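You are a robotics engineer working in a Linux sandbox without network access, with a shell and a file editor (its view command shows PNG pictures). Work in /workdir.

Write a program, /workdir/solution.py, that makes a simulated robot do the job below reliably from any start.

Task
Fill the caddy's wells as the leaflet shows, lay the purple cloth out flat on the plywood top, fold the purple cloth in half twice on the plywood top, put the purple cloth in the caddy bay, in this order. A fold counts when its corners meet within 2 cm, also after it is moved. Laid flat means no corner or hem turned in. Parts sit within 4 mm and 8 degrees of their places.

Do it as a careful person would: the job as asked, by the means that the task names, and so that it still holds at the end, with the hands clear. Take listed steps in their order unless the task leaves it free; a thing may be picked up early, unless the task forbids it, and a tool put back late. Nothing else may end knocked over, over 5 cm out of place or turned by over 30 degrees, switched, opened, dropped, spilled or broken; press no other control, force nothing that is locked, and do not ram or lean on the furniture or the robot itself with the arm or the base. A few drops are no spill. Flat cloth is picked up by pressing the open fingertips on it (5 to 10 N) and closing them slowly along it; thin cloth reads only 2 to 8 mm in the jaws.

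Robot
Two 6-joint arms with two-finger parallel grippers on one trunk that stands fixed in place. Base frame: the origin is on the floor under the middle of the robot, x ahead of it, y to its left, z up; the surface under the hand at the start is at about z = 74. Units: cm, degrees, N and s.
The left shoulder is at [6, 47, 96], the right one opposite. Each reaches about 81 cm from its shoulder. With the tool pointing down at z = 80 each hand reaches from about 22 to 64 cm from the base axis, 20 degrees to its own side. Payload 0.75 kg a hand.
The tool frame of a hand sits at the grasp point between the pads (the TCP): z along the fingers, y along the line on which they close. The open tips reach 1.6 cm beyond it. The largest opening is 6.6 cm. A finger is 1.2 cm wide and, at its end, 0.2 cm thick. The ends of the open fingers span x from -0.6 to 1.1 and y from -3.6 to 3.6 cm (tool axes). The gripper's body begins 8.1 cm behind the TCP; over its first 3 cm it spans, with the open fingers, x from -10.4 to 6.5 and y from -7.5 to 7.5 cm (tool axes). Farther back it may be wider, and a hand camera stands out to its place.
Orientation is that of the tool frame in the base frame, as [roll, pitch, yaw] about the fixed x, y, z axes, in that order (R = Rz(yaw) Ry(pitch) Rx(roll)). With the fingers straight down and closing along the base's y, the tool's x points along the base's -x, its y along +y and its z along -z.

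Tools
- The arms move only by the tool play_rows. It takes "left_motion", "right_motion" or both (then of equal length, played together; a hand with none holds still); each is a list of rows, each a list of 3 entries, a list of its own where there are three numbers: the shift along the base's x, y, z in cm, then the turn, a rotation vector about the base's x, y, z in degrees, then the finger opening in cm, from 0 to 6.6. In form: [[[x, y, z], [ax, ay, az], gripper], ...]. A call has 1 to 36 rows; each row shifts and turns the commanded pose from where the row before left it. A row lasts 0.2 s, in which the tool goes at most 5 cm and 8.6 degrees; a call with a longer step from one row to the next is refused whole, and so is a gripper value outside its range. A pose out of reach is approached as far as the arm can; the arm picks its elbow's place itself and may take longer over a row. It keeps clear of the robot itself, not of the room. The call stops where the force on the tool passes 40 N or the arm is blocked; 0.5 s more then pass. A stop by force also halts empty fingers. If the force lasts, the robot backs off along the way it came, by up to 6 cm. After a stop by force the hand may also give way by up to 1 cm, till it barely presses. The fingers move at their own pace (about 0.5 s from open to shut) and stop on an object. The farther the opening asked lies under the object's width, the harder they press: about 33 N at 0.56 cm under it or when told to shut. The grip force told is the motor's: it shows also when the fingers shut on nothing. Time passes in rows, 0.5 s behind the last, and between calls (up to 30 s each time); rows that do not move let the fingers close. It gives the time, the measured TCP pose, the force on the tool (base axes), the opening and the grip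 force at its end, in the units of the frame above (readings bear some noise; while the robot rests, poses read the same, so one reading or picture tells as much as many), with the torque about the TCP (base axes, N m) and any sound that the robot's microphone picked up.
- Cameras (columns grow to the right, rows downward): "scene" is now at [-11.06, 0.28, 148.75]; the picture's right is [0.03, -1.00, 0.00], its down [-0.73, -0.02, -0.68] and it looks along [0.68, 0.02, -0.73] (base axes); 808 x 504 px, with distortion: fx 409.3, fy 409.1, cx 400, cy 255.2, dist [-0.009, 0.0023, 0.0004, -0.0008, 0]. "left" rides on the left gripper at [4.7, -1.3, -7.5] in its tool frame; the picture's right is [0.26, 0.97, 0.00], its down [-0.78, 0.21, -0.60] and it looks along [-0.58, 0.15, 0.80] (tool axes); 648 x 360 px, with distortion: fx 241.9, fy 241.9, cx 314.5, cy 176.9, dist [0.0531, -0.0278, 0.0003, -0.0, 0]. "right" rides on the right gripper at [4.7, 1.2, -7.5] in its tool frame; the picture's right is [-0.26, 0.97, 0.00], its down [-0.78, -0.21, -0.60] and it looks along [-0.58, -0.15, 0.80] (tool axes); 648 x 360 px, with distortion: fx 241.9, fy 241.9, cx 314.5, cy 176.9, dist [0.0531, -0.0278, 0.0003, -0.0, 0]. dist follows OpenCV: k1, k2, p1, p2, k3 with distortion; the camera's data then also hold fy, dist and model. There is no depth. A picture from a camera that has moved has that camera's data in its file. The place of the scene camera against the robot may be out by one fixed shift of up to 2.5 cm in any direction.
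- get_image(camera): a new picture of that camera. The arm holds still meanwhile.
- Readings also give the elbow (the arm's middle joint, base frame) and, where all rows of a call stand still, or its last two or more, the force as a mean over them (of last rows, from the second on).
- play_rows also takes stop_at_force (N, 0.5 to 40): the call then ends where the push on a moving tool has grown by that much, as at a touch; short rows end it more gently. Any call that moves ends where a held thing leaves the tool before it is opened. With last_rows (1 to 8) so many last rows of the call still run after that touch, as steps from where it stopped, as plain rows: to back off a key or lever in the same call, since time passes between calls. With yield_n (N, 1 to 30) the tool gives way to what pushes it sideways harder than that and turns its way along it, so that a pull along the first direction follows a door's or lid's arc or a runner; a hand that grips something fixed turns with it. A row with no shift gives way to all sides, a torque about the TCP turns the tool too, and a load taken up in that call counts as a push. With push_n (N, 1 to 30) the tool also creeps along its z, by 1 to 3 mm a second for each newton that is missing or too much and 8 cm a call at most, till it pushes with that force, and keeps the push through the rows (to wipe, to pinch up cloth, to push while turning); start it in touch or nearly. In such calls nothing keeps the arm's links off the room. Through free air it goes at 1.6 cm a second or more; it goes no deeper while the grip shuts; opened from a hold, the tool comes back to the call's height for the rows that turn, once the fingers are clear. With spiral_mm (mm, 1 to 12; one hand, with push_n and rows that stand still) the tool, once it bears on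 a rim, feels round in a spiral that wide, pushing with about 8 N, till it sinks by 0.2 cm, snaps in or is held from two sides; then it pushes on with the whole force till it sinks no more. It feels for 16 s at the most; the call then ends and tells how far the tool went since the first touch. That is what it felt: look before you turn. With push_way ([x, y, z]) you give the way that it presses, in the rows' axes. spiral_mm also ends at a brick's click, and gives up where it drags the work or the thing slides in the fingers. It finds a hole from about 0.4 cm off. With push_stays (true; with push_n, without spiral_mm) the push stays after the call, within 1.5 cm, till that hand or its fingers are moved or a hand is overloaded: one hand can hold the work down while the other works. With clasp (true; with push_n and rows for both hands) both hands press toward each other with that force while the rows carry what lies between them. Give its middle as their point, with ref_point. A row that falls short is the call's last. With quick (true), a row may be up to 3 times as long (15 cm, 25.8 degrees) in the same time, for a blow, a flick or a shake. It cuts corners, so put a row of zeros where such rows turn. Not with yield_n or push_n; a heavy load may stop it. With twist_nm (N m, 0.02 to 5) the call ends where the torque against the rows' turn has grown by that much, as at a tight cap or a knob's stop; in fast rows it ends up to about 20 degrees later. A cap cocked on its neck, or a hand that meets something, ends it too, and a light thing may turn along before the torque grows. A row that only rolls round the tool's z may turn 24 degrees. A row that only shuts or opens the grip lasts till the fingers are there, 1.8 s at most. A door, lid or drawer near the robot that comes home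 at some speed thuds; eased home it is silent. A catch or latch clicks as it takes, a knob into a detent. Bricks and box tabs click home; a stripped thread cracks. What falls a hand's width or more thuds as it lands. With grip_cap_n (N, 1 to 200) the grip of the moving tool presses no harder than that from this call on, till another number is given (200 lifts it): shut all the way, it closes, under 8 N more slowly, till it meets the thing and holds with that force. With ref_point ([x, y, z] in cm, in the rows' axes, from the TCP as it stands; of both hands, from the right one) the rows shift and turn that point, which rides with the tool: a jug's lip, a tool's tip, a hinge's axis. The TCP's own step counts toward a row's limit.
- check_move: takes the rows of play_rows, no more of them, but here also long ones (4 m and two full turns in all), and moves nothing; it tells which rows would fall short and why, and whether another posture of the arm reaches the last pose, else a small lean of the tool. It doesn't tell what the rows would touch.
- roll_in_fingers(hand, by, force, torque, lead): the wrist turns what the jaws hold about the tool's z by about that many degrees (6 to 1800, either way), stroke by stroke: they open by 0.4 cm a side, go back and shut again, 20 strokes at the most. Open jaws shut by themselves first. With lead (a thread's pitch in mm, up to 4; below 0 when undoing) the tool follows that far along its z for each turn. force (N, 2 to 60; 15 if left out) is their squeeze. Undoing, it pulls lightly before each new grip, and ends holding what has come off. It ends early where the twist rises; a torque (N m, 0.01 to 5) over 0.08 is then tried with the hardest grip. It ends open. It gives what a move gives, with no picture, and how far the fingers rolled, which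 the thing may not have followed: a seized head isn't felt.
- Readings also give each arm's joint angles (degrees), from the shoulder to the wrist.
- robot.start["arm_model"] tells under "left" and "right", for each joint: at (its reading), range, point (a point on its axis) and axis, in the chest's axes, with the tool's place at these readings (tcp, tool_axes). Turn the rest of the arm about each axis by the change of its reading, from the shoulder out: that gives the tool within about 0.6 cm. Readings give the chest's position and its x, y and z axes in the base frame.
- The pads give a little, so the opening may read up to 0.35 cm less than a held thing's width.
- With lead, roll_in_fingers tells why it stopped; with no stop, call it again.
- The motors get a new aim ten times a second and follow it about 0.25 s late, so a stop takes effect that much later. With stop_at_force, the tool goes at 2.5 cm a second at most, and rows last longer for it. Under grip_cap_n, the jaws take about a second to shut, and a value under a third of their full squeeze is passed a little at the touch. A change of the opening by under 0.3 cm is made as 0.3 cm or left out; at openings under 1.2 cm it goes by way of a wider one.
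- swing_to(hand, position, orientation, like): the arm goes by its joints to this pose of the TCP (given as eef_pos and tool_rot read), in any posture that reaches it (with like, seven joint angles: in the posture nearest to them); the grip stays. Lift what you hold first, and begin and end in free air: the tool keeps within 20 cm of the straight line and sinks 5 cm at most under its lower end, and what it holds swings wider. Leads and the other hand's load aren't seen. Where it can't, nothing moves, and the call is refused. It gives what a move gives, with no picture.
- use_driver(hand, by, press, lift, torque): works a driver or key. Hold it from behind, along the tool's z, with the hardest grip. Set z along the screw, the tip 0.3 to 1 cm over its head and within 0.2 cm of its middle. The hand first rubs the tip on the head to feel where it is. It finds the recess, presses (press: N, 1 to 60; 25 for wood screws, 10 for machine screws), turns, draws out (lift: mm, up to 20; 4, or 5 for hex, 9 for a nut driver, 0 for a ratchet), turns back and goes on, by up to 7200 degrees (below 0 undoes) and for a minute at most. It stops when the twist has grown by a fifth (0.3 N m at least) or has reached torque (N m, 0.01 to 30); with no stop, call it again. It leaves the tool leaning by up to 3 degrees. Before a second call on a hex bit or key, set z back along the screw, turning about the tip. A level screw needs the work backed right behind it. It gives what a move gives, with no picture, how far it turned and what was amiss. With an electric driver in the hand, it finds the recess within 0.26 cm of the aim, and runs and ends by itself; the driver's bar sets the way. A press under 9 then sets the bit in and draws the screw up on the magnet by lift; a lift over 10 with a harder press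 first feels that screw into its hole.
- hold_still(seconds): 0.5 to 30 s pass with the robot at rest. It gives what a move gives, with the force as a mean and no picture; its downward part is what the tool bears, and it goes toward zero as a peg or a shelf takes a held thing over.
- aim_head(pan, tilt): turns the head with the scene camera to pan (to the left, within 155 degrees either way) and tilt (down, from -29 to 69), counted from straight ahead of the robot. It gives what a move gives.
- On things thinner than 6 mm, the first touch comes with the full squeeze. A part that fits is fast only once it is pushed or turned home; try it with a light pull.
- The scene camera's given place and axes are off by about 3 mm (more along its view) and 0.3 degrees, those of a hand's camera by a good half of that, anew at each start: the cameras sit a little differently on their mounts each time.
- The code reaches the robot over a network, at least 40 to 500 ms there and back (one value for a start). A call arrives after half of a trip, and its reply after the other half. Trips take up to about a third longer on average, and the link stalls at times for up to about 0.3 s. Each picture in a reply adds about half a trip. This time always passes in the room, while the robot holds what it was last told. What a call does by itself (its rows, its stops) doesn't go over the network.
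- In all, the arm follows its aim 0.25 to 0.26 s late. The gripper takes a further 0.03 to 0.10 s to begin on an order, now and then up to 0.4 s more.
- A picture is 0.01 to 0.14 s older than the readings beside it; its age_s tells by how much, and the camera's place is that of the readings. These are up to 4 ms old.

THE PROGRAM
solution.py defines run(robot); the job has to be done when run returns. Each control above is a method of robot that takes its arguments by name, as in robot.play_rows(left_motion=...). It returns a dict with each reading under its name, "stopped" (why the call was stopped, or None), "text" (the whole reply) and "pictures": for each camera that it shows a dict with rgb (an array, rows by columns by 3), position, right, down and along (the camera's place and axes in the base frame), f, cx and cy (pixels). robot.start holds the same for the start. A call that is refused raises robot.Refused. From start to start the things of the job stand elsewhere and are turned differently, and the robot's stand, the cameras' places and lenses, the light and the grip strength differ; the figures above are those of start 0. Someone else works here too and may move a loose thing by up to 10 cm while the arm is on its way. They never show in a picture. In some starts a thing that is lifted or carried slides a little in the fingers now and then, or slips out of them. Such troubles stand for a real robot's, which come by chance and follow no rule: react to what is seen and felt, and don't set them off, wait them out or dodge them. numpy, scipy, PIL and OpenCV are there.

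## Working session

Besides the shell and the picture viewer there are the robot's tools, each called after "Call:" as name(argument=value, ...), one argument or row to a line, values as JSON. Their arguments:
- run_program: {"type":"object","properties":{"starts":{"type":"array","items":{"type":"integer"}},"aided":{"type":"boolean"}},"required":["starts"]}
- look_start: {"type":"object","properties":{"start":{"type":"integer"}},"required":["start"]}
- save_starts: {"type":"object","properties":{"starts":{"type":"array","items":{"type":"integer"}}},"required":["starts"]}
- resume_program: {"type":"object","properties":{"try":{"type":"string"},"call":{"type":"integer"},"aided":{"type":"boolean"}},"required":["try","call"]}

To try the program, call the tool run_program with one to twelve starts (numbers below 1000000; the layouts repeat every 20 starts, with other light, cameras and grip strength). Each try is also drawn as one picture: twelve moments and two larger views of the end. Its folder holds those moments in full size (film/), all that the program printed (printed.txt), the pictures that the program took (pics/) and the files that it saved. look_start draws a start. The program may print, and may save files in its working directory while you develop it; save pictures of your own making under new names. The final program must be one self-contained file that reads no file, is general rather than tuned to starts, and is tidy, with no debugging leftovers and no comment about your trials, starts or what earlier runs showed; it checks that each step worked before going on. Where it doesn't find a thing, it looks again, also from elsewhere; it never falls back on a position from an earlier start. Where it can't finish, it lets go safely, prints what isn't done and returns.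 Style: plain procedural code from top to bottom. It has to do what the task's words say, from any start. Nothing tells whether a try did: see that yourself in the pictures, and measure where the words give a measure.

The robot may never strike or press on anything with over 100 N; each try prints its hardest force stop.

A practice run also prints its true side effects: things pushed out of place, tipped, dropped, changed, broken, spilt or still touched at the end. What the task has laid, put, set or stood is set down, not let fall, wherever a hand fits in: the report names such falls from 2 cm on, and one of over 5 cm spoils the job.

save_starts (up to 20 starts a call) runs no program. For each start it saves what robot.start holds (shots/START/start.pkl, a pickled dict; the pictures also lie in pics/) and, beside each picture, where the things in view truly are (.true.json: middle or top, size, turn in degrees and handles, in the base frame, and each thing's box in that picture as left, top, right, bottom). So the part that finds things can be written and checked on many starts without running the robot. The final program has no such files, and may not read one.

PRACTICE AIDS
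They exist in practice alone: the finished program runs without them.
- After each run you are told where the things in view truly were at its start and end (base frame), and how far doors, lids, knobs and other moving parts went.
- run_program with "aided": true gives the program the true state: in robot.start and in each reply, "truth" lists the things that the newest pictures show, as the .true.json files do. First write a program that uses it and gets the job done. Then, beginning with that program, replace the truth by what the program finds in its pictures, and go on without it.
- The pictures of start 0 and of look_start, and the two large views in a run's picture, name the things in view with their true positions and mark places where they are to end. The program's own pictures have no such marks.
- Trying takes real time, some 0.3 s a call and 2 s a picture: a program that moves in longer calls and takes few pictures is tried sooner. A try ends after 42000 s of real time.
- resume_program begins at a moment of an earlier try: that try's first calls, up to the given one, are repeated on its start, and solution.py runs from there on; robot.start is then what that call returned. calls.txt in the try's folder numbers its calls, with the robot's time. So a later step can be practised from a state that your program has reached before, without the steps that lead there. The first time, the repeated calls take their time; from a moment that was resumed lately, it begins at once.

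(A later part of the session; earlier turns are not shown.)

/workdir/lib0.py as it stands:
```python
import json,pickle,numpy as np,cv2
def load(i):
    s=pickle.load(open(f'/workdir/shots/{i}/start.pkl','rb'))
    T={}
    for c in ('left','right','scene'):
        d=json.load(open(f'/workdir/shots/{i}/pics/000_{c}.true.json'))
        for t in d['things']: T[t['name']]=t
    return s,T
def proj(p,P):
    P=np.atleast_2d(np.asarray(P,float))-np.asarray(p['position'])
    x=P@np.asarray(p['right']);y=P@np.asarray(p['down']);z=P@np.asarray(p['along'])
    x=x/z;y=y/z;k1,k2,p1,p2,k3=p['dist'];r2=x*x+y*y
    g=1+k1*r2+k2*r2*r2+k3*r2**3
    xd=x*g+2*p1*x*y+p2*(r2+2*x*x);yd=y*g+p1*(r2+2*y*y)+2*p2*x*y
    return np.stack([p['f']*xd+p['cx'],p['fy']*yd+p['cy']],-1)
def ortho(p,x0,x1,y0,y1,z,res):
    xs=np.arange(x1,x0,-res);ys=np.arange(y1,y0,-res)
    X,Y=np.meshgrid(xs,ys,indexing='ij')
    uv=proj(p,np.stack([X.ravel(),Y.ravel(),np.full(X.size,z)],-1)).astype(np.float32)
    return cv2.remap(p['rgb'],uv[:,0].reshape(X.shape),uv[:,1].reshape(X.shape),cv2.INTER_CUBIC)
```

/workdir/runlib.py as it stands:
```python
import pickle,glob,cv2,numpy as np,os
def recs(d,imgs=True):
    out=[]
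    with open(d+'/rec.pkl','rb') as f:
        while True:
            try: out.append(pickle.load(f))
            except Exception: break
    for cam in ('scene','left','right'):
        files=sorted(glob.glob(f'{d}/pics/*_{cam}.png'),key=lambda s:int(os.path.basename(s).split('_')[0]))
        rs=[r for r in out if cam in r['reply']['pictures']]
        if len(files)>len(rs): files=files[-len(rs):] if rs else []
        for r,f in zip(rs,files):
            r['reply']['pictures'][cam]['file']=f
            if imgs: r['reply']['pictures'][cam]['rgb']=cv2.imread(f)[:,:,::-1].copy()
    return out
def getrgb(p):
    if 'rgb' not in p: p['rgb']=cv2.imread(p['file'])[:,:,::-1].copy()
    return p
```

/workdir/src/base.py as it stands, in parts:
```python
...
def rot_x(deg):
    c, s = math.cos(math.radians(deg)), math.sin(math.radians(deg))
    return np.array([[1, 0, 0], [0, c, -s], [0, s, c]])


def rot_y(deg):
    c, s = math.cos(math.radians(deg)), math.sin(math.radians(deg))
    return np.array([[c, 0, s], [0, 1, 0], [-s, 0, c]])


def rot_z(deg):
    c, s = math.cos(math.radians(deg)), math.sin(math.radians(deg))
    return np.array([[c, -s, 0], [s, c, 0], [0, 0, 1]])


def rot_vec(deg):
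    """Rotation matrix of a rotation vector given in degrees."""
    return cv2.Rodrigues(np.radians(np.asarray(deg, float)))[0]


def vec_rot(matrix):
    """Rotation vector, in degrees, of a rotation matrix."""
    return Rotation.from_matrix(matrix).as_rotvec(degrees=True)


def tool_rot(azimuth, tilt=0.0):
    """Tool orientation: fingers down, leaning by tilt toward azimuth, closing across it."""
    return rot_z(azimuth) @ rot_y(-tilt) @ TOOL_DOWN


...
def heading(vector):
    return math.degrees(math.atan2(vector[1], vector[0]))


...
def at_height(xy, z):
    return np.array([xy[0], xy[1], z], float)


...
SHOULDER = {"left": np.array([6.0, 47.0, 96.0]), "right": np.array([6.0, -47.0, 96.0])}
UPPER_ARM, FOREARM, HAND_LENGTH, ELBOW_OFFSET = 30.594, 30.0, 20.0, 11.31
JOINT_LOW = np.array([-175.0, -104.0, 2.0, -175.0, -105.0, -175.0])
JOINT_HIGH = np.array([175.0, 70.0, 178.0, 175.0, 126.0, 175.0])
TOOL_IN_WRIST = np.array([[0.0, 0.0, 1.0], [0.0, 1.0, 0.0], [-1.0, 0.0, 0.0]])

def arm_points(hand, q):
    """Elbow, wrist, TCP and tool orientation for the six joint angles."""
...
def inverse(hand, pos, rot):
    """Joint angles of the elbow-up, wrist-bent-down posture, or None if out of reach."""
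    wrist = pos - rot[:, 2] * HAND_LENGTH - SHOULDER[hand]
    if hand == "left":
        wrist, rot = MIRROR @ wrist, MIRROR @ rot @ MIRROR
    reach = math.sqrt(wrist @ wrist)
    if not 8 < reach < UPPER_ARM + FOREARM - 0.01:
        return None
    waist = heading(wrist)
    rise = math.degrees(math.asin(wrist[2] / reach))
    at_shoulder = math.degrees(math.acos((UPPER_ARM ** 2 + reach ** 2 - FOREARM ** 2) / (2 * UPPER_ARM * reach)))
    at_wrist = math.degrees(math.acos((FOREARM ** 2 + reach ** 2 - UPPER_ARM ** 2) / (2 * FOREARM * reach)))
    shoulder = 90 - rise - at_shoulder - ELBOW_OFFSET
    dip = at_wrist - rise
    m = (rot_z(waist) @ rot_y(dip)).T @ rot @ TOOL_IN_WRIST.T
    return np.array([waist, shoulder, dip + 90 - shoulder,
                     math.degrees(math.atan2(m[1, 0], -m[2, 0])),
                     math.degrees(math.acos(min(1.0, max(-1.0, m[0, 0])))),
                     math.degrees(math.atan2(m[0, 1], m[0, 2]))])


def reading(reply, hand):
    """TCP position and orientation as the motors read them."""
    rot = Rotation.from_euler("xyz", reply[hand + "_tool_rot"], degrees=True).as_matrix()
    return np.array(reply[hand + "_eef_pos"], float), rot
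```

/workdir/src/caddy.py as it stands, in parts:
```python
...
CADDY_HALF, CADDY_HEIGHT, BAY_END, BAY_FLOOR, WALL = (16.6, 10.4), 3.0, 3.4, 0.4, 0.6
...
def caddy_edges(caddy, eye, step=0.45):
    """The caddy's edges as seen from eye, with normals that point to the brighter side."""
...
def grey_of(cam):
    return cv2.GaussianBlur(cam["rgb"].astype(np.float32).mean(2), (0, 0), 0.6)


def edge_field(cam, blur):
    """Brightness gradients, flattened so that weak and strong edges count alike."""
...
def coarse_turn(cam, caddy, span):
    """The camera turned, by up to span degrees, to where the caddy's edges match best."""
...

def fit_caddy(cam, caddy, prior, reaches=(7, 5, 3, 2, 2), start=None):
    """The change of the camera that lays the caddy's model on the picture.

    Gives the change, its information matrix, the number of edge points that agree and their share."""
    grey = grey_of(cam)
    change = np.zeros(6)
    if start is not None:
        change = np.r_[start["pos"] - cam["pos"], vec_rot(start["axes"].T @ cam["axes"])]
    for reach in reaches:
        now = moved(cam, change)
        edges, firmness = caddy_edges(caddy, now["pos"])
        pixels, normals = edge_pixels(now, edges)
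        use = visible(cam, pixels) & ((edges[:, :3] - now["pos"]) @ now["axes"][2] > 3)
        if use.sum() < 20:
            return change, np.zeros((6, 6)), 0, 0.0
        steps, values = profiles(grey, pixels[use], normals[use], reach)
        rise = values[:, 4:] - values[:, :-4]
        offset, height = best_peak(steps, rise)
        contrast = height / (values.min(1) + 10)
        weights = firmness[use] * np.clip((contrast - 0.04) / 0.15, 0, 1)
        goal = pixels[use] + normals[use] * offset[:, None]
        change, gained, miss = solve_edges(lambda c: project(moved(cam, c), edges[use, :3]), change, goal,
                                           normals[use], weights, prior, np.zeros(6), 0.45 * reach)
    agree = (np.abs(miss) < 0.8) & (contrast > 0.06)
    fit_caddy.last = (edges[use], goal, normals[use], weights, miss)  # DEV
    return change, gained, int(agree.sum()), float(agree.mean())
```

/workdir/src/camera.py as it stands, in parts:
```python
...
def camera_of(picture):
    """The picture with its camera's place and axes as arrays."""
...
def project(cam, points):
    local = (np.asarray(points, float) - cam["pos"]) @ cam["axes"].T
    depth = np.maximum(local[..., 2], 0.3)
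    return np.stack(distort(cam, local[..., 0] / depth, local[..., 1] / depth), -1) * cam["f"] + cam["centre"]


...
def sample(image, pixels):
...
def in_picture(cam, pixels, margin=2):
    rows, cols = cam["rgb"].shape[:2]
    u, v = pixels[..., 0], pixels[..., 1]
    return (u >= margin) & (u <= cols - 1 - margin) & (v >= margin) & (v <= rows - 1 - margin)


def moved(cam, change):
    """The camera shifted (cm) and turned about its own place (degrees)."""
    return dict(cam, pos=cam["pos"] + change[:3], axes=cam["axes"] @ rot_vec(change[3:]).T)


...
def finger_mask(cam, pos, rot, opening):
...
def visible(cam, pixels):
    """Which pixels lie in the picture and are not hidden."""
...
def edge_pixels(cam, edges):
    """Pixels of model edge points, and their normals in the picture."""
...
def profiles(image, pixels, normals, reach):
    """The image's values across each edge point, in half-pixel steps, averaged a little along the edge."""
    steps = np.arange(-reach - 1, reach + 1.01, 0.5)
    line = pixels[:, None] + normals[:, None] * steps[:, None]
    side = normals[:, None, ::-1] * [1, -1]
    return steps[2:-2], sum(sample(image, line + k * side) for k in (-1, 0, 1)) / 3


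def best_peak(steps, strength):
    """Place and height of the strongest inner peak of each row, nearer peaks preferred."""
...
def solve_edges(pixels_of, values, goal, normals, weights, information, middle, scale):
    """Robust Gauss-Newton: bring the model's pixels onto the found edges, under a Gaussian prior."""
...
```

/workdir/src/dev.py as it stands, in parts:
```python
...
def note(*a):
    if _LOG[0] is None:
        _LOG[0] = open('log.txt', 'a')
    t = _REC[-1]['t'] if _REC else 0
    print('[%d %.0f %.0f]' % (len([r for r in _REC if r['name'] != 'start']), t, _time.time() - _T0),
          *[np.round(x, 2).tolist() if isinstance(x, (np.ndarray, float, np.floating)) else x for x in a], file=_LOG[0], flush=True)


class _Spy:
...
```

```bash
cd /workdir
cat > exp_fine.py <<'E'


def run(robot):
    robot = _Spy(robot)
    cmd = {h: reading(robot.start, h) for h in ('left', 'right')}
    def go(h, p, R, g=2.0, hold=0, step=4.5, **k):
        p0, R0 = cmd[h]
        d = np.array(p) - p0; w = vec_rot(R @ R0.T)
        n = int(max(np.linalg.norm(d) / step, np.linalg.norm(w) / 7)) + 1
        r = robot.play_rows(**{h + '_motion': [[list(d / n), list(w / n), g]] * n + [[[0, 0, 0], [0, 0, 0], g]] * hold}, **k)
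        cmd[h] = (np.array(p, float), R)
        return r
    go('left', [30, 62, 105], tool_rot(0))
    h = 'right'
    for k, (p, az, tilt) in enumerate([((56, -5, 92), 45, 40), ((45, -15, 92), 0, 20), ((50, 2, 92), 60, 38), ((55, -15, 92), 10, 30), ((48, -12, 92), 30, 10), ((57, -3, 92), 30, 45)]):
        p = np.array(p, float); R = tool_rot(az, tilt)
        go(h, [35, -30, 98], tool_rot(20, 20))
        go(h, p + [0, 0, 4], R)
        def show(tag, r, tp):
            m, M = reading(r, h)
            e = m - tp; w = vec_rot(M @ R.T)
            note(k, tag, 'e', e, 'w', w.round(1), 'tip', e + np.cross(np.radians(w), [0, 0, -8]), 'F', r[h + '_contact_force'])
            return e, w
        r = go(h, p, R, step=2, hold=1)
        e, w = show('arrive', r, p)
        if k % 3 == 0:
            r = robot.hold_still(seconds=1.5); e, w = show('wait', r, p)
        for i in range(5):
            r = go(h, cmd[h][0] - e, rot_vec(-w) @ cmd[h][1], hold=k % 2)
            e, w = show('fix', r, p)
        for dz in (0.5, 0.5, 1.5):
            p = p - [0, 0, dz]
            r = go(h, cmd[h][0] - [0, 0, dz], cmd[h][1], step=0.5)
            e, w = show('down', r, p)
E
cat src/base.py src/dev.py exp_fine.py > solution.py
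```

```text
(no output)
```

Call:
run_program(
  starts=[0,7],
)

```text
start 0: the program ran to its end; ended at 90 s after 69 calls; force stops 0; side effects: none; picture: runs/005_start0/film.png
truly, at the start (base frame, cm): wax tin middle [55.3, -43.1, 76.4], turned 98.0 degrees; pocket lube can middle [37.5, -25.8, 79.6], turned -174.0 degrees; tyre sealant bottle middle [45.8, -27.6, 78.6], turned 15.0 degrees; chrome polish bottle middle [60.4, -29.5, 78.9], turned -147.0 degrees; visor spray bottle middle [39.7, -39.2, 79.0], turned 44.0 degrees; touch-up paint bottle middle [24.1, -35.3, 77.4], turned 37.0 degrees; spare bulb case middle [54.1, -33.9, 76.9], turned -157.0 degrees; purple cloth middle [45.9, 27.6, 75.6], its own corners [[41.9, 27.5, 74.1], [43.1, 16.3, 74.1], [39.7, 25.5, 74.1], [56.3, 39.9, 74.6]], 29% lying open; plywood top top [56.0, 0.0, 74.0], turned -90.0 degrees; caddy bay top [34.6, -10.0, 74.4], turned -90.0 degrees; care kit caddy middle [41.0, -10.0, 75.5], turned -90.0 degrees
truly, at the end (base frame, cm): wax tin middle [55.3, -43.1, 76.4], turned 98.0 degrees; pocket lube can middle [37.5, -25.8, 79.6], turned -174.0 degrees; tyre sealant bottle middle [45.8, -27.6, 78.6], turned 15.0 degrees; chrome polish bottle middle [60.4, -29.5, 78.9], turned -147.0 degrees; visor spray bottle middle [39.7, -39.2, 79.0], turned 44.0 degrees; touch-up paint bottle middle [24.1, -35.3, 77.4], turned 37.0 degrees; spare bulb case middle [54.1, -33.9, 76.9], turned -157.0 degrees; purple cloth middle [45.9, 27.6, 75.6], its own corners [[41.9, 27.5, 74.1], [43.1, 16.3, 74.1], [39.7, 25.5, 74.1], [56.3, 39.9, 74.6]], 29% lying open; plywood top top [56.0, 0.0, 74.0], turned -90.0 degrees; caddy bay top [34.6, -10.0, 74.4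], turned -90.0 degrees; care kit caddy middle [41.0, -10.0, 75.5], turned -90.0 degrees; leaflet middle [77.4, 0.7, 87.3], turned -83.0 degrees

start 7: the program ran to its end; ended at 87 s after 69 calls; force stops 0; side effects: none; picture: runs/005_start7/film.png
truly, at the start (base frame, cm): wax tin middle [64.3, -21.4, 76.4], turned -116.0 degrees; pocket lube can middle [44.5, -26.2, 79.6], turned 109.0 degrees; tyre sealant bottle middle [23.4, -43.3, 78.6], turned 64.0 degrees; chrome polish bottle middle [44.2, -39.4, 78.9], turned -116.0 degrees; visor spray bottle middle [35.0, -20.8, 79.0], turned -67.0 degrees; touch-up paint bottle middle [36.5, -29.7, 77.4], turned 4.0 degrees; spare bulb case middle [23.0, -28.9, 76.9], turned -113.0 degrees; purple cloth middle [36.8, 22.0, 76.5], its own corners [[32.2, 20.3, 74.1], [37.4, 11.9, 74.1], [31.1, 18.4, 77.7], [40.7, 33.4, 74.1]], 20% lying open; plywood top top [51.0, 5.0, 74.0], turned -90.0 degrees; caddy bay top [29.6, -5.0, 74.4], turned -90.0 degrees; care kit caddy middle [36.0, -5.0, 75.5], turned -90.0 degrees; leaflet middle [68.5, 5.8, 87.3], turned -94.0 degrees
truly, at the end (base frame, cm): wax tin middle [64.3, -21.4, 76.4], turned -116.0 degrees; pocket lube can middle [44.5, -26.2, 79.6], turned 109.0 degrees; tyre sealant bottle middle [23.4, -43.3, 78.6], turned 64.0 degrees; chrome polish bottle middle [44.2, -39.4, 78.9], turned -116.0 degrees; visor spray bottle middle [35.0, -20.8, 79.0], turned -67.0 degrees; touch-up paint bottle middle [36.5, -29.7, 77.4], turned 4.0 degrees; spare bulb case middle [23.0, -28.9, 76.9], turned -113.0 degrees; purple cloth middle [36.8, 22.0, 76.5], its own corners [[32.2, 20.3, 74.1], [37.4, 11.9, 74.1], [31.1, 18.4, 77.7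], [40.7, 33.4, 74.1]], 20% lying open; plywood top top [51.0, 5.0, 74.0], turned -90.0 degrees; caddy bay top [29.6, -5.0, 74.4], turned -90.0 degrees; leaflet middle [68.5, 5.8, 87.3], turned -94.0 degrees; care kit caddy middle [36.0, -5.0, 75.5], turned -90.0 degrees
```

```bash
cd /workdir; cut -d']' -f2- runs/005_start0/log.txt | sed 's/, / /g' | head -42;  cut -d']' -f2- runs/005_start7/log.txt | sed 's/, / /g' | cut -d F -f1 | head -20
```

```text
 0 arrive e [0.12 -0.18 0.16] w [0.5 0.1 0.3] tip [0.11 -0.11 0.16] F [2.3 2.5 4.5]
 0 wait e [0.01 -0.25 -0.11] w [0.3 0.2 0.3] tip [-0.02 -0.2 -0.11] F [-1.0 0.0 3.1]
 0 fix e [-0.17 -0.05 -0.24] w [0.0 0.3 -0.1] tip [-0.21 -0.05 -0.24] F [-11.1 -10.0 -0.3]
 0 fix e [-0.05 0.08 -0.08] w [0.0 0.3 -0.1] tip [-0.09 0.08 -0.08] F [-14.4 -11.7 -1.5]
 0 fix e [-0.02 0.1 -0.08] w [-0.2 0.1 0.2] tip [-0.03 0.07 -0.08] F [-5.4 -4.6 0.1]
 0 fix e [0.03 0.1 -0.2] w [-0.1 -0.3 0.3] tip [0.07 0.08 -0.2] F [6.0 5.8 2.0]
 0 fix e [0.04 0.05 -0.22] w [0.0 -0.0 0.0] tip [0.04 0.05 -0.22] F [6.3 5.0 0.5]
 0 down e [0.05 0.01 0.16] w [0.1 -0.1 -0.2] tip [0.06 0.02 0.16] F [6.7 5.8 3.0]
 0 down e [0.11 0.05 0.58] w [0.3 -0.4 -0.3] tip [0.17 0.09 0.58] F [4.7 3.8 2.9]
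 0 down e [0.08 -0.05 0.78] w [0.4 -0.6 -0.4] tip [0.16 0.01 0.78] F [2.1 0.5 4.2]
 1 arrive e [-0.13 -0.19 0.44] w [0.3 -0.4 0.2] tip [-0.07 -0.15 0.44] F [1.4 0.4 4.2]
 1 fix e [-0.19 -0.22 -0.48] w [-0.6 0.3 -0.0] tip [-0.23 -0.3 -0.48] F [-8.0 -9.0 -0.9]
 1 fix e [0.01 0.0 -0.03] w [-0.3 0.1 -0.2] tip [-0.0 -0.04 -0.03] F [-7.4 -8.3 0.2]
 1 fix e [0.04 0.09 0.01] w [-0.1 -0.0 -0.0] tip [0.04 0.08 0.01] F [-2.7 -2.4 1.2]
 1 fix e [0.13 0.18 0.01] w [0.2 -0.2 0.2] tip [0.16 0.21 0.01] F [4.9 5.0 3.1]
 1 fix e [-0.07 0.06 -0.4] w [-0.0 -0.0 0.2] tip [-0.07 0.06 -0.4] F [6.6 7.6 2.5]
 1 down e [0.02 0.17 0.09] w [0.5 -0.3 0.2] tip [0.06 0.24 0.09] F [1.2 1.6 2.2]
 1 down e [0.06 0.05 0.37] w [0.6 -0.3 0.2] tip [0.1 0.13 0.37] F [2.8 2.5 5.3]
 1 down e [0.09 0.13 0.37] w [0.7 -0.3 0.3] tip [0.13 0.22 0.37] F [1.0 1.6 4.2]
 2 arrive e [-0.1 -0.05 0.02] w [0.5 0.3 0.3] tip [-0.14 0.02 0.02] F [2.3 2.5 4.1]
 2 fix e [-0.19 -0.27 -0.59] w [-0.5 0.7 0.3] tip [-0.29 -0.34 -0.59] F [-13.7 -14.3 -0.3]
 2 fix e [0.04 -0.13 -0.3] w [-0.4 0.1 -0.3] tip [0.03 -0.19 -0.3] F [-12.3 -12.7 -0.8]
 2 fix e [-0.04 0.2 0.08] w [0.5 0.0 0.3] tip [-0.04 0.26 0.08] F [-12.8 -11.1 -1.4]
 2 fix e [0.19 0.05 0.06] w [-0.1 -0.5 -0.3] tip [0.26 0.04 0.06] F [-5.5 -6.6 -0.3]
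 2 fix e [0.12 0.02 0.01] w [-0.2 -0.3 -0.1] tip [0.16 -0.0 0.01] F [6.1 6.2 2.4]
 2 down e [-0.01 0.16 0.49] w [0.1 -0.2 0.3] tip [0.02 0.17 0.49] F [-1.0 -1.3 3.9]
 2 down e [0.02 0.13 0.72] w [0.4 -0.3 -0.1] tip [0.06 0.18 0.72] F [1.6 2.0 4.9]
 2 down e [-0.02 0.1 0.8] w [0.4 -0.3 -0.1] tip [0.01 0.16 0.8] F [2.2 1.1 4.9]
 3 arrive e [-0.05 -0.22 0.18] w [0.2 -0.3 0.4] tip [-0.01 -0.19 0.18] F [1.9 0.8 6.2]
 3 wait e [-0.08 -0.21 0.1] w [0.1 -0.2 0.5] tip [-0.05 -0.19 0.1] F [1.8 0.7 4.3]
 3 fix e [-0.19 -0.11 -0.43] w [0.1 0.3 -0.1] tip [-0.24 -0.09 -0.43] F [-7.0 -6.3 1.0]
 3 fix e [-0.05 -0.13 -0.11] w [-0.2 0.2 -0.3] tip [-0.07 -0.16 -0.11] F [-9.3 -6.5 1.7]
 3 fix e [0.06 0.07 0.06] w [-0.1 -0.2 -0.0] tip [0.09 0.05 0.06] F [-10.9 -10.1 -0.9]
 3 fix e [0.07 0.08 0.06] w [-0.2 -0.1 0.0] tip [0.09 0.05 0.06] F [-3.7 -3.3 0.9]
 3 fix e [-0.04 0.2 -0.01] w [0.2 0.2 0.0] tip [-0.07 0.23 -0.01] F [-6.7 -4.9 -1.0]
 3 down e [0.05 0.25 0.46] w [0.5 -0.1 0.2] tip [0.07 0.31 0.46] F [2.8 1.9 4.9]
 3 down e [0.03 0.19 0.49] w [0.6 -0.2 0.1] tip [0.06 0.27 0.49] F [1.5 1.4 4.9]
 3 down e [-0.02 0.13 0.48] w [0.5 -0.3 0.2] tip [0.02 0.2 0.48] F [0.4 0.0 3.9]
 4 arrive e [0.11 -0.17 0.19] w [0.5 -0.1 0.2] tip [0.13 -0.09 0.19] F [1.5 0.8 4.4]
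 4 fix e [-0.08 0.04 -0.05] w [0.2 -0.1 0.0] tip [-0.06 0.07 -0.05] F [-1.2 -0.8 3.8]
 4 fix e [-0.15 0.0 -0.25] w [-0.1 0.2 0.0] tip [-0.17 -0.01 -0.25] F [-9.2 -7.7 -0.1]
 4 fix e [-0.16 -0.02 -0.09] w [-0.3 0.3 -0.0] tip [-0.2 -0.06 -0.09] F [-13.3 -10.5 -1.0]
 0 arrive e [0.02 -0.33 0.09] w [0.5 0.7 0.5] tip [-0.08 -0.27 0.09] 
 0 wait e [-0.01 -0.3 0.0] w [0.4 0.8 0.5] tip [-0.12 -0.25 0.0] 
 0 fix e [-0.14 -0.06 -0.18] w [-0.1 0.1 -0.1] tip [-0.16 -0.08 -0.18] 
 0 fix e [-0.08 -0.02 -0.28] w [-0.3 0.2 -0.1] tip [-0.11 -0.07 -0.28] 
 0 fix e [-0.09 0.21 -0.12] w [0.1 -0.0 0.6] tip [-0.09 0.23 -0.12] 
 0 fix e [0.0 0.06 -0.19] w [-0.1 0.1 0.1] tip [-0.01 0.05 -0.19] 
 0 fix e [0.04 -0.1 -0.22] w [-0.3 0.1 -0.3] tip [0.03 -0.14 -0.22] 
 0 down e [0.15 -0.04 0.36] w [-0.1 -0.2 -0.4] tip [0.18 -0.05 0.36] 
 0 down e [0.21 0.06 0.93] w [0.3 -0.6 -0.4] tip [0.29 0.1 0.93] 
 0 down e [0.17 0.01 0.8] w [0.3 -0.6 -0.5] tip [0.25 0.05 0.8] 
 1 arrive e [-0.11 -0.19 0.42] w [0.7 -0.2 0.2] tip [-0.08 -0.1 0.42] 
 1 fix e [-0.21 -0.16 -0.37] w [-0.6 0.3 0.1] tip [-0.25 -0.24 -0.37] 
 1 fix e [-0.01 0.08 -0.09] w [-0.3 0.1 0.1] tip [-0.02 0.04 -0.09] 
 1 fix e [0.0 0.09 -0.08] w [-0.3 -0.0 0.1] tip [0.0 0.05 -0.08] 
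 1 fix e [0.17 0.1 -0.1] w [0.3 -0.0 0.0] tip [0.17 0.14 -0.1] 
 1 fix e [0.07 0.01 -0.26] w [0.2 0.2 0.1] tip [0.04 0.04 -0.26] 
 1 down e [0.04 0.01 0.07] w [0.4 0.1 -0.1] tip [0.03 0.06 0.07] 
 1 down e [0.15 -0.05 0.59] w [0.4 -0.2 -0.5] tip [0.18 0.0 0.59] 
 1 down e [0.14 -0.05 0.58] w [0.5 -0.3 -0.4] tip [0.18 0.02 0.58] 
 2 arrive e [0.15 -0.27 0.19] w [0.3 0.7 0.7] tip [0.06 -0.23 0.19] 
```

```bash
cd /workdir
python3 - <<'E'
s=open('src/base.py').read()
s=s.replace('''    """Joint angles of the elbow-up, wrist-bent-down posture, or None if out of reach."""''','''    """Joint angles of the elbow-up, wrist-bent-down posture; out of reach, the arm comes out straight."""''')
s=s.replace('''    if not 8 < reach < UPPER_ARM + FOREARM - 0.01:
        return None
    waist = heading(wrist)
    rise = math.degrees(math.asin(wrist[2] / reach))
''','''    waist = heading(wrist)
    rise = math.degrees(math.asin(wrist[2] / reach))
    reach = min(max(reach, 2.0), UPPER_ARM + FOREARM - 1e-6)
''')
s=s.replace('''JOINT_LOW = np.array([-175.0, -104.0, 2.0, -175.0, -105.0, -175.0])
JOINT_HIGH = np.array([175.0, 70.0, 178.0, 175.0, 126.0, 175.0])
''','''JOINT_LOW = np.array([-100.0, -70.0, 36.0, -115.0, 14.0, -168.0])
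JOINT_HIGH = np.array([100.0, 66.0, 165.0, 115.0, 120.0, 168.0])
''')
s+='''

def joint_margin(q):
    """Degrees left to the nearest bound of the joints' comfortable range."""
    return float(min(np.min(q - JOINT_LOW), np.min(JOINT_HIGH - q)))


# An arm's errors: six joint zeros, shift and lean of its foot, three link lengths, shift and turn of its camera.
ERROR_SPREAD = np.array([0.9, 0.5, 0.5, 2.5, 2.5, 2.5, 1.5, 1.5, 0.5, 0.35, 0.35,
                         0.15, 0.15, 0.12, 0.1, 0.1, 0.1, 0.15, 0.15, 0.15])


def true_pose(hand, errors, q):
    """Where the tool truly is when the motors read the joint angles q."""
    (elbow, wrist, tcp), rot = arm_points(hand, q + errors[:6])
    foot = SHOULDER[hand]
    tcp = tcp + errors[11] * (elbow - foot) / UPPER_ARM + errors[12] * (wrist - elbow) / FOREARM + errors[13] * rot[:, 2]
    lean = rot_x(errors[9]) @ rot_y(errors[10])
    return foot + lean @ (tcp - foot) + errors[6:9], lean @ rot


def joints_for(hand, errors, pos, rot):
    """The joint readings at which the tool truly has this pose."""
    lean = rot_x(errors[9]) @ rot_y(errors[10])
    rot = lean.T @ rot
    pos = SHOULDER[hand] + lean.T @ (pos - errors[6:9] - SHOULDER[hand]) - errors[13] * rot[:, 2]
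    (elbow, wrist, _), _ = arm_points(hand, inverse(hand, pos, rot))
    pos = pos - errors[11] * (elbow - SHOULDER[hand]) / UPPER_ARM - errors[12] * (wrist - elbow) / FOREARM
    return inverse(hand, pos, rot) - errors[:6]


def true_camera(hand, errors, q, mount):
    """True place and axes of the hand's camera."""
    pos, rot = true_pose(hand, errors, q)
    return pos + rot @ (mount[0] + errors[14:17]), mount[1] @ (rot @ rot_vec(errors[17:20])).T


def fit_errors(hand, errors, mount, sightings):
    """The arm's errors that best explain where its camera was found to be."""
    def misses(values):
        parts = [values / ERROR_SPREAD]
        for q, pos, axes, weight in sightings:
            cam_pos, cam_axes = true_camera(hand, values, q, mount)
            turn = np.degrees(cv2.Rodrigues(cam_axes.T @ axes)[0].ravel())
            parts.append(weight @ np.r_[cam_pos - pos, turn])
        return np.concatenate(parts)

    for _ in range(3):
        now = misses(errors)
        slopes = np.stack([(misses(errors + 1e-4 * e) - now) / 1e-4 for e in np.eye(len(errors))], 1)
        errors = errors - np.linalg.lstsq(slopes, now, rcond=None)[0]
    return errors, np.linalg.norm(misses(errors)[len(errors):].reshape(-1, 6), axis=1)
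'''
open('src/base.py','w').write(s)

s=open('src/caddy.py').read()
a=s.index('def fit_caddy')
s=s[:a]+'''def shifted_caddy(caddy, change):
    return {"pos": caddy["pos"] + [change[0], change[1], 0], "yaw": caddy["yaw"] + change[2]}


def caddy_point(caddy, x, y, z=0.0):
    return caddy["pos"] + rot_z(caddy["yaw"]) @ np.array([x, y, z], float)


def fit_caddy(cam, caddy, spread, reaches=(7, 5, 3, 2, 2), start=None):
    """Lay the caddy's model on the picture by moving the camera (6 values) and the caddy (3), within spread.

    Gives the camera, the caddy, the camera's information matrix, how many edge points agree, and their share."""
    grey = grey_of(cam)
    prior = np.diag(1 / np.asarray(spread, float) ** 2)
    change = np.zeros(9)
    if start is not None:
        change[:6] = np.r_[start["pos"] - cam["pos"], vec_rot(start["axes"].T @ cam["axes"])]
    for reach in reaches:
        now, placed = moved(cam, change[:6]), shifted_caddy(caddy, change[6:])
        edges, firmness = caddy_edges(placed, now["pos"])
        pixels, normals = edge_pixels(now, edges)
        use = visible(cam, pixels) & ((edges[:, :3] - now["pos"]) @ now["axes"][2] > 3)
        if use.sum() < 20:
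            return cam, caddy, np.zeros((6, 6)), 0, 0.0
        steps, values = profiles(grey, pixels[use], normals[use], reach)
        offset, height = best_peak(steps, values[:, 4:] - values[:, :-4])
        contrast = height / (values.min(1) + 10)
        weights = firmness[use] * np.clip((contrast - 0.04) / 0.15, 0, 1)
        local = (edges[use, :3] - placed["pos"]) @ rot_z(placed["yaw"])

        def pixels_of(c):
            trial = shifted_caddy(caddy, c[6:])
            return project(moved(cam, c[:6]), trial["pos"] + local @ rot_z(trial["yaw"]).T)

        change, gained, miss = solve_edges(pixels_of, change, pixels[use] + normals[use] * offset[:, None],
                                           normals[use], weights, prior, np.zeros(9), 0.45 * reach)
    agree = (np.abs(miss) < 0.8) & (contrast > 0.06)
    return (moved(cam, change[:6]), shifted_caddy(caddy, change[6:]), gained[:6, :6],
            int(agree.sum()), float(agree.mean()))


def top_view(cam, image, x_range, y_range, z, cell):
    """The image resampled on a level plane: rows run along x, columns along y."""
    xs, ys = np.arange(*x_range, cell), np.arange(*y_range, cell)
    grid = np.stack(np.meshgrid(xs, ys, [z], indexing="ij"), -1)[:, :, 0]
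    pixels = project(cam, grid).astype(np.float32)
    return cv2.remap(image, pixels, None, cv2.INTER_LINEAR, borderMode=cv2.BORDER_REPLICATE), grid, pixels


def search_caddy(cam, table_z):
    """Rough place of the caddy: a dark slab with bright sides, then its edges."""
    cell = 0.5
    grey, grid, _ = top_view(cam, grey_of(cam), (5, 100), (-70, 60), table_z + CADDY_HEIGHT, cell)
    dark = np.clip(2.4 - 3 * grey / np.median(grey[grid[..., 0] > 25]), -1, 1).astype(np.float32)
    u, v = np.meshgrid(np.arange(-20, 20.1, cell), np.arange(-20, 20.1, cell), indexing="ij")
    best = (-np.inf,)
    for yaw in range(-40, 41, 5):
        x, y = np.tensordot(rot_z(-yaw)[:2, :2], np.stack([u, v]), 1)
        beyond = np.maximum(np.abs(x) - CADDY_HALF[0], np.abs(y) - CADDY_HALF[1])
        slab = (x > -6) * ((beyond < 0) * 0.5 - ((beyond > 0.5) & (beyond < 3)))
        score = cv2.matchTemplate(dark, slab.astype(np.float32), cv2.TM_CCORR)
        i, j = np.unravel_index(np.argmax(score), score.shape)
        best = max(best, (score[i, j], yaw, i + len(u) // 2, j + len(u) // 2))
    rough = {"pos": at_height(grid[best[2], best[3]], table_z), "yaw": float(best[1])}
    field = edge_field(cam, 1.3)
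    steps = np.arange(-2.4, 2.41, 0.3)
    shifts = np.array([(a, b, 0) for a in steps for b in steps])
    best = (-np.inf,)
    for turn in np.arange(-6, 6.1, 2):
        edges, _ = caddy_edges(shifted_caddy(rough, (0, 0, turn)), cam["pos"], 0.9)
        _, normals = edge_pixels(cam, edges)
        score = np.sum(sample(field, project(cam, edges[:, :3] + shifts[:, None])) * normals, (1, 2))
        best = max(best, (score.max(), *shifts[np.argmax(score), :2], turn))
    return shifted_caddy(rough, best[1:])
'''
open('src/caddy.py','w').write(s)
E
cat > t9.py <<'E'
exec(open('src/base.py').read()+open('src/camera.py').read()+open('src/caddy.py').read())
import lib0,time
from runlib import *
np.set_printoptions(precision=2,suppress=True,linewidth=200)
for i in range(20):
    s,T=lib0.load(i);cam=camera_of(s['pictures']['scene']);t=time.time()
    c=search_caddy(cam,74.)
    c2,cd,info,n,sh=fit_caddy(cam,c,[.01,.01,1.5,.3,.3,.01,3,3,5],(4,3,2,2))
    print(i,cd['pos']-np.array(T['caddy bay']['top'])-[6.4,0,-.4],round(cd['yaw'],2),(c2['pos']-cam['pos'])[2].round(2),n,round(sh,2),round(time.time()-t,2),end=' | ' if i%2==0 else '\n')
# calibrate run 004 and store item views
import pickle
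views=[]
for s in (0,2,6,7,13):
    R=recs(f'runs/004_start{s}',False);T={t['name']:t for r in R for t in r['reply'].get('truth',[])}
    caddy=dict(pos=np.array(T['caddy bay']['top'])+[6.4,0,-.4],yaw=0);h='right'
    p,Rt=reading(R[0]['reply'],h);c=camera_of(getrgb(R[0]['reply']['pictures'][h]));mount=(Rt.T@(c['pos']-p),c['axes']@Rt)
    err=np.zeros(20);S=[];V=[]
    for r in R:
        if 'right_eef_pos' in r['reply']: last=r['reply']
        if h in r['reply']['pictures']:
            cam=camera_of(getrgb(r['reply']['pictures'][h]));Rt=cam['axes'].T@mount[1];p=cam['pos']-Rt@mount[0];q=inverse(h,p,Rt)
            cam['hidden']=finger_mask(cam,p,Rt,last[h+'_opening']);V.append((cam,q))
            c2,_,info,n,sh=fit_caddy(cam,caddy,[1.5]*3+[4]*3+[1e-3]*3,start=coarse_turn(cam,caddy,7.5))
            if n>150 and sh>0.7:
                W=np.linalg.cholesky(np.linalg.inv(0.3*np.linalg.inv(info+1e-3*np.eye(6))+np.diag([.02]*3+[.05]*3)**2)).T
                S.append((q,c2['pos'],c2['axes'],W))
    err,res=fit_errors(h,err,mount,S);print(s,len(S),err,res.mean().round(1),res.max().round(1))
    for cam,q in V:
        pos,axes=true_camera(h,err,q,mount);views.append((s,dict(cam,pos=pos,axes=axes),T))
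pickle.dump(views,open('tmp/views.pkl','wb'))
NAMES={'wax tin':'tin','pocket lube can':'blue','tyre sealant bottle':'green','chrome polish bottle':'red','visor spray bottle':'teal','touch-up paint bottle':'orange','spare bulb case':'white'}
out=[]
for nm in NAMES:
    cand=[]
    for s,cam,T in views:
        c=np.array(T[nm]['centre']);u=project(cam,np.array([c,c+[0,0,T[nm]['size'][2]/2],c-[0,0,T[nm]['size'][2]/2]]));d=np.linalg.norm(c-cam['pos'])
        if visible(cam,u).all() and in_picture(cam,u,22).all() and (c-cam['pos'])@cam['axes'][2]>5: cand.append((np.linalg.norm(u[1]-u[2]),len(cand),cam,u[0]))
    cand.sort(key=lambda a:-a[0]);col=[]
    for _,_,cam,u in cand[:9:3]:
        col.append(cv2.resize(cv2.getRectSubPix(cam['rgb'],(150,150),tuple(u.astype(float))),(225,225))[:,:,::-1])
    out.append(np.vstack(col))
cv2.imwrite('tmp/a.png',np.hstack(out))
E
python3 t9.py
```

```text
0 [ 0.36  0.99 -0.  ] -0.5 -1.75 371 0.95 0.11 | 1 [-0.52  0.63 -0.  ] 0.02 -0.48 351 0.9 0.1
2 [-0.18 -1.08 -0.  ] -0.04 -0.75 384 0.98 0.1 | 3 [ 1.46  0.16 -0.  ] -0.01 -0.83 354 0.91 0.1
4 [-0.22 -0.7  -0.  ] -0.31 -1.34 386 0.99 0.16 | 5 [-0.37  1.04 -0.  ] -0.36 -0.49 352 0.9 0.15
6 [-0.56  0.62 -0.  ] -0.66 -1.11 387 0.95 0.16 | 7 [ 0.12  1.1  -0.  ] 0.06 -0.33 356 0.91 0.15
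8 [-0.88 -0.27 -0.  ] -0.29 -0.54 374 0.96 0.1 | 9 [ 0.42 -0.68 -0.  ] -0.17 -0.55 377 0.97 0.15
10 [-0.29 -1.23 -0.  ] -0.33 -0.99 376 0.92 0.16 | 11 [ 0.33 -1.1  -0.  ] -0.02 -0.79 380 0.97 0.14
12 [-0.85  0.96 -0.  ] -0.22 -0.44 382 0.94 0.13 | 13 [ 0.63  0.05 -0.  ] 0.05 -0.95 384 0.94 0.13
14 [-0.32 -1.2  -0.  ] -0.16 -0.82 369 0.95 0.13 | 15 [-0.22  1.54 -0.  ] -0.06 -0.99 338 0.83 0.13
16 [-0.5   0.09 -0.  ] -0.13 -0.44 369 0.95 0.13 | 17 [-0.33 -0.33 -0.  ] 0.29 -0.55 372 0.91 0.13
18 [ 0.26  1.44 -0.  ] -0.22 -0.82 372 0.95 0.13 | 19 [ 0.31  1.49 -0.  ] -0.03 -1.44 384 0.98 0.13
0 22 [-0.25  0.13 -0.07  0.97  1.54  0.49  0.52 -0.15  0.31  0.22  0.17  0.02  0.11  0.12 -0.06  0.06  0.08  0.   -0.36 -0.01] 1.6 2.8
2 24 [ 0.77 -0.45  0.02 -1.95 -0.9  -1.32 -0.08 -0.19  0.19  0.14  0.64  0.02  0.03  0.05 -0.16  0.09  0.04  0.24 -0.1  -0.03] 1.4 2.4
6 22 [-0.82 -0.02  0.11  2.42 -0.81  3.26 -0.41 -0.34  0.45  0.2   0.26  0.08  0.15 -0.02  0.13  0.04 -0.02  0.07 -0.11  0.01] 1.7 6.7
7 25 [-0.3   0.15 -0.25  0.93 -3.07 -1.05 -1.22 -0.29  0.51  0.09  0.47  0.1   0.24  0.07 -0.02  0.08  0.05  0.23 -0.14 -0.02] 2.8 6.8
13 24 [-0.39 -0.21 -0.73  1.15 -0.9   1.29 -0.48 -0.3   0.23  0.21  0.84  0.06  0.13 -0.1   0.11  0.18 -0.07  0.01 -0.31 -0.02] 2.5 5.1
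```

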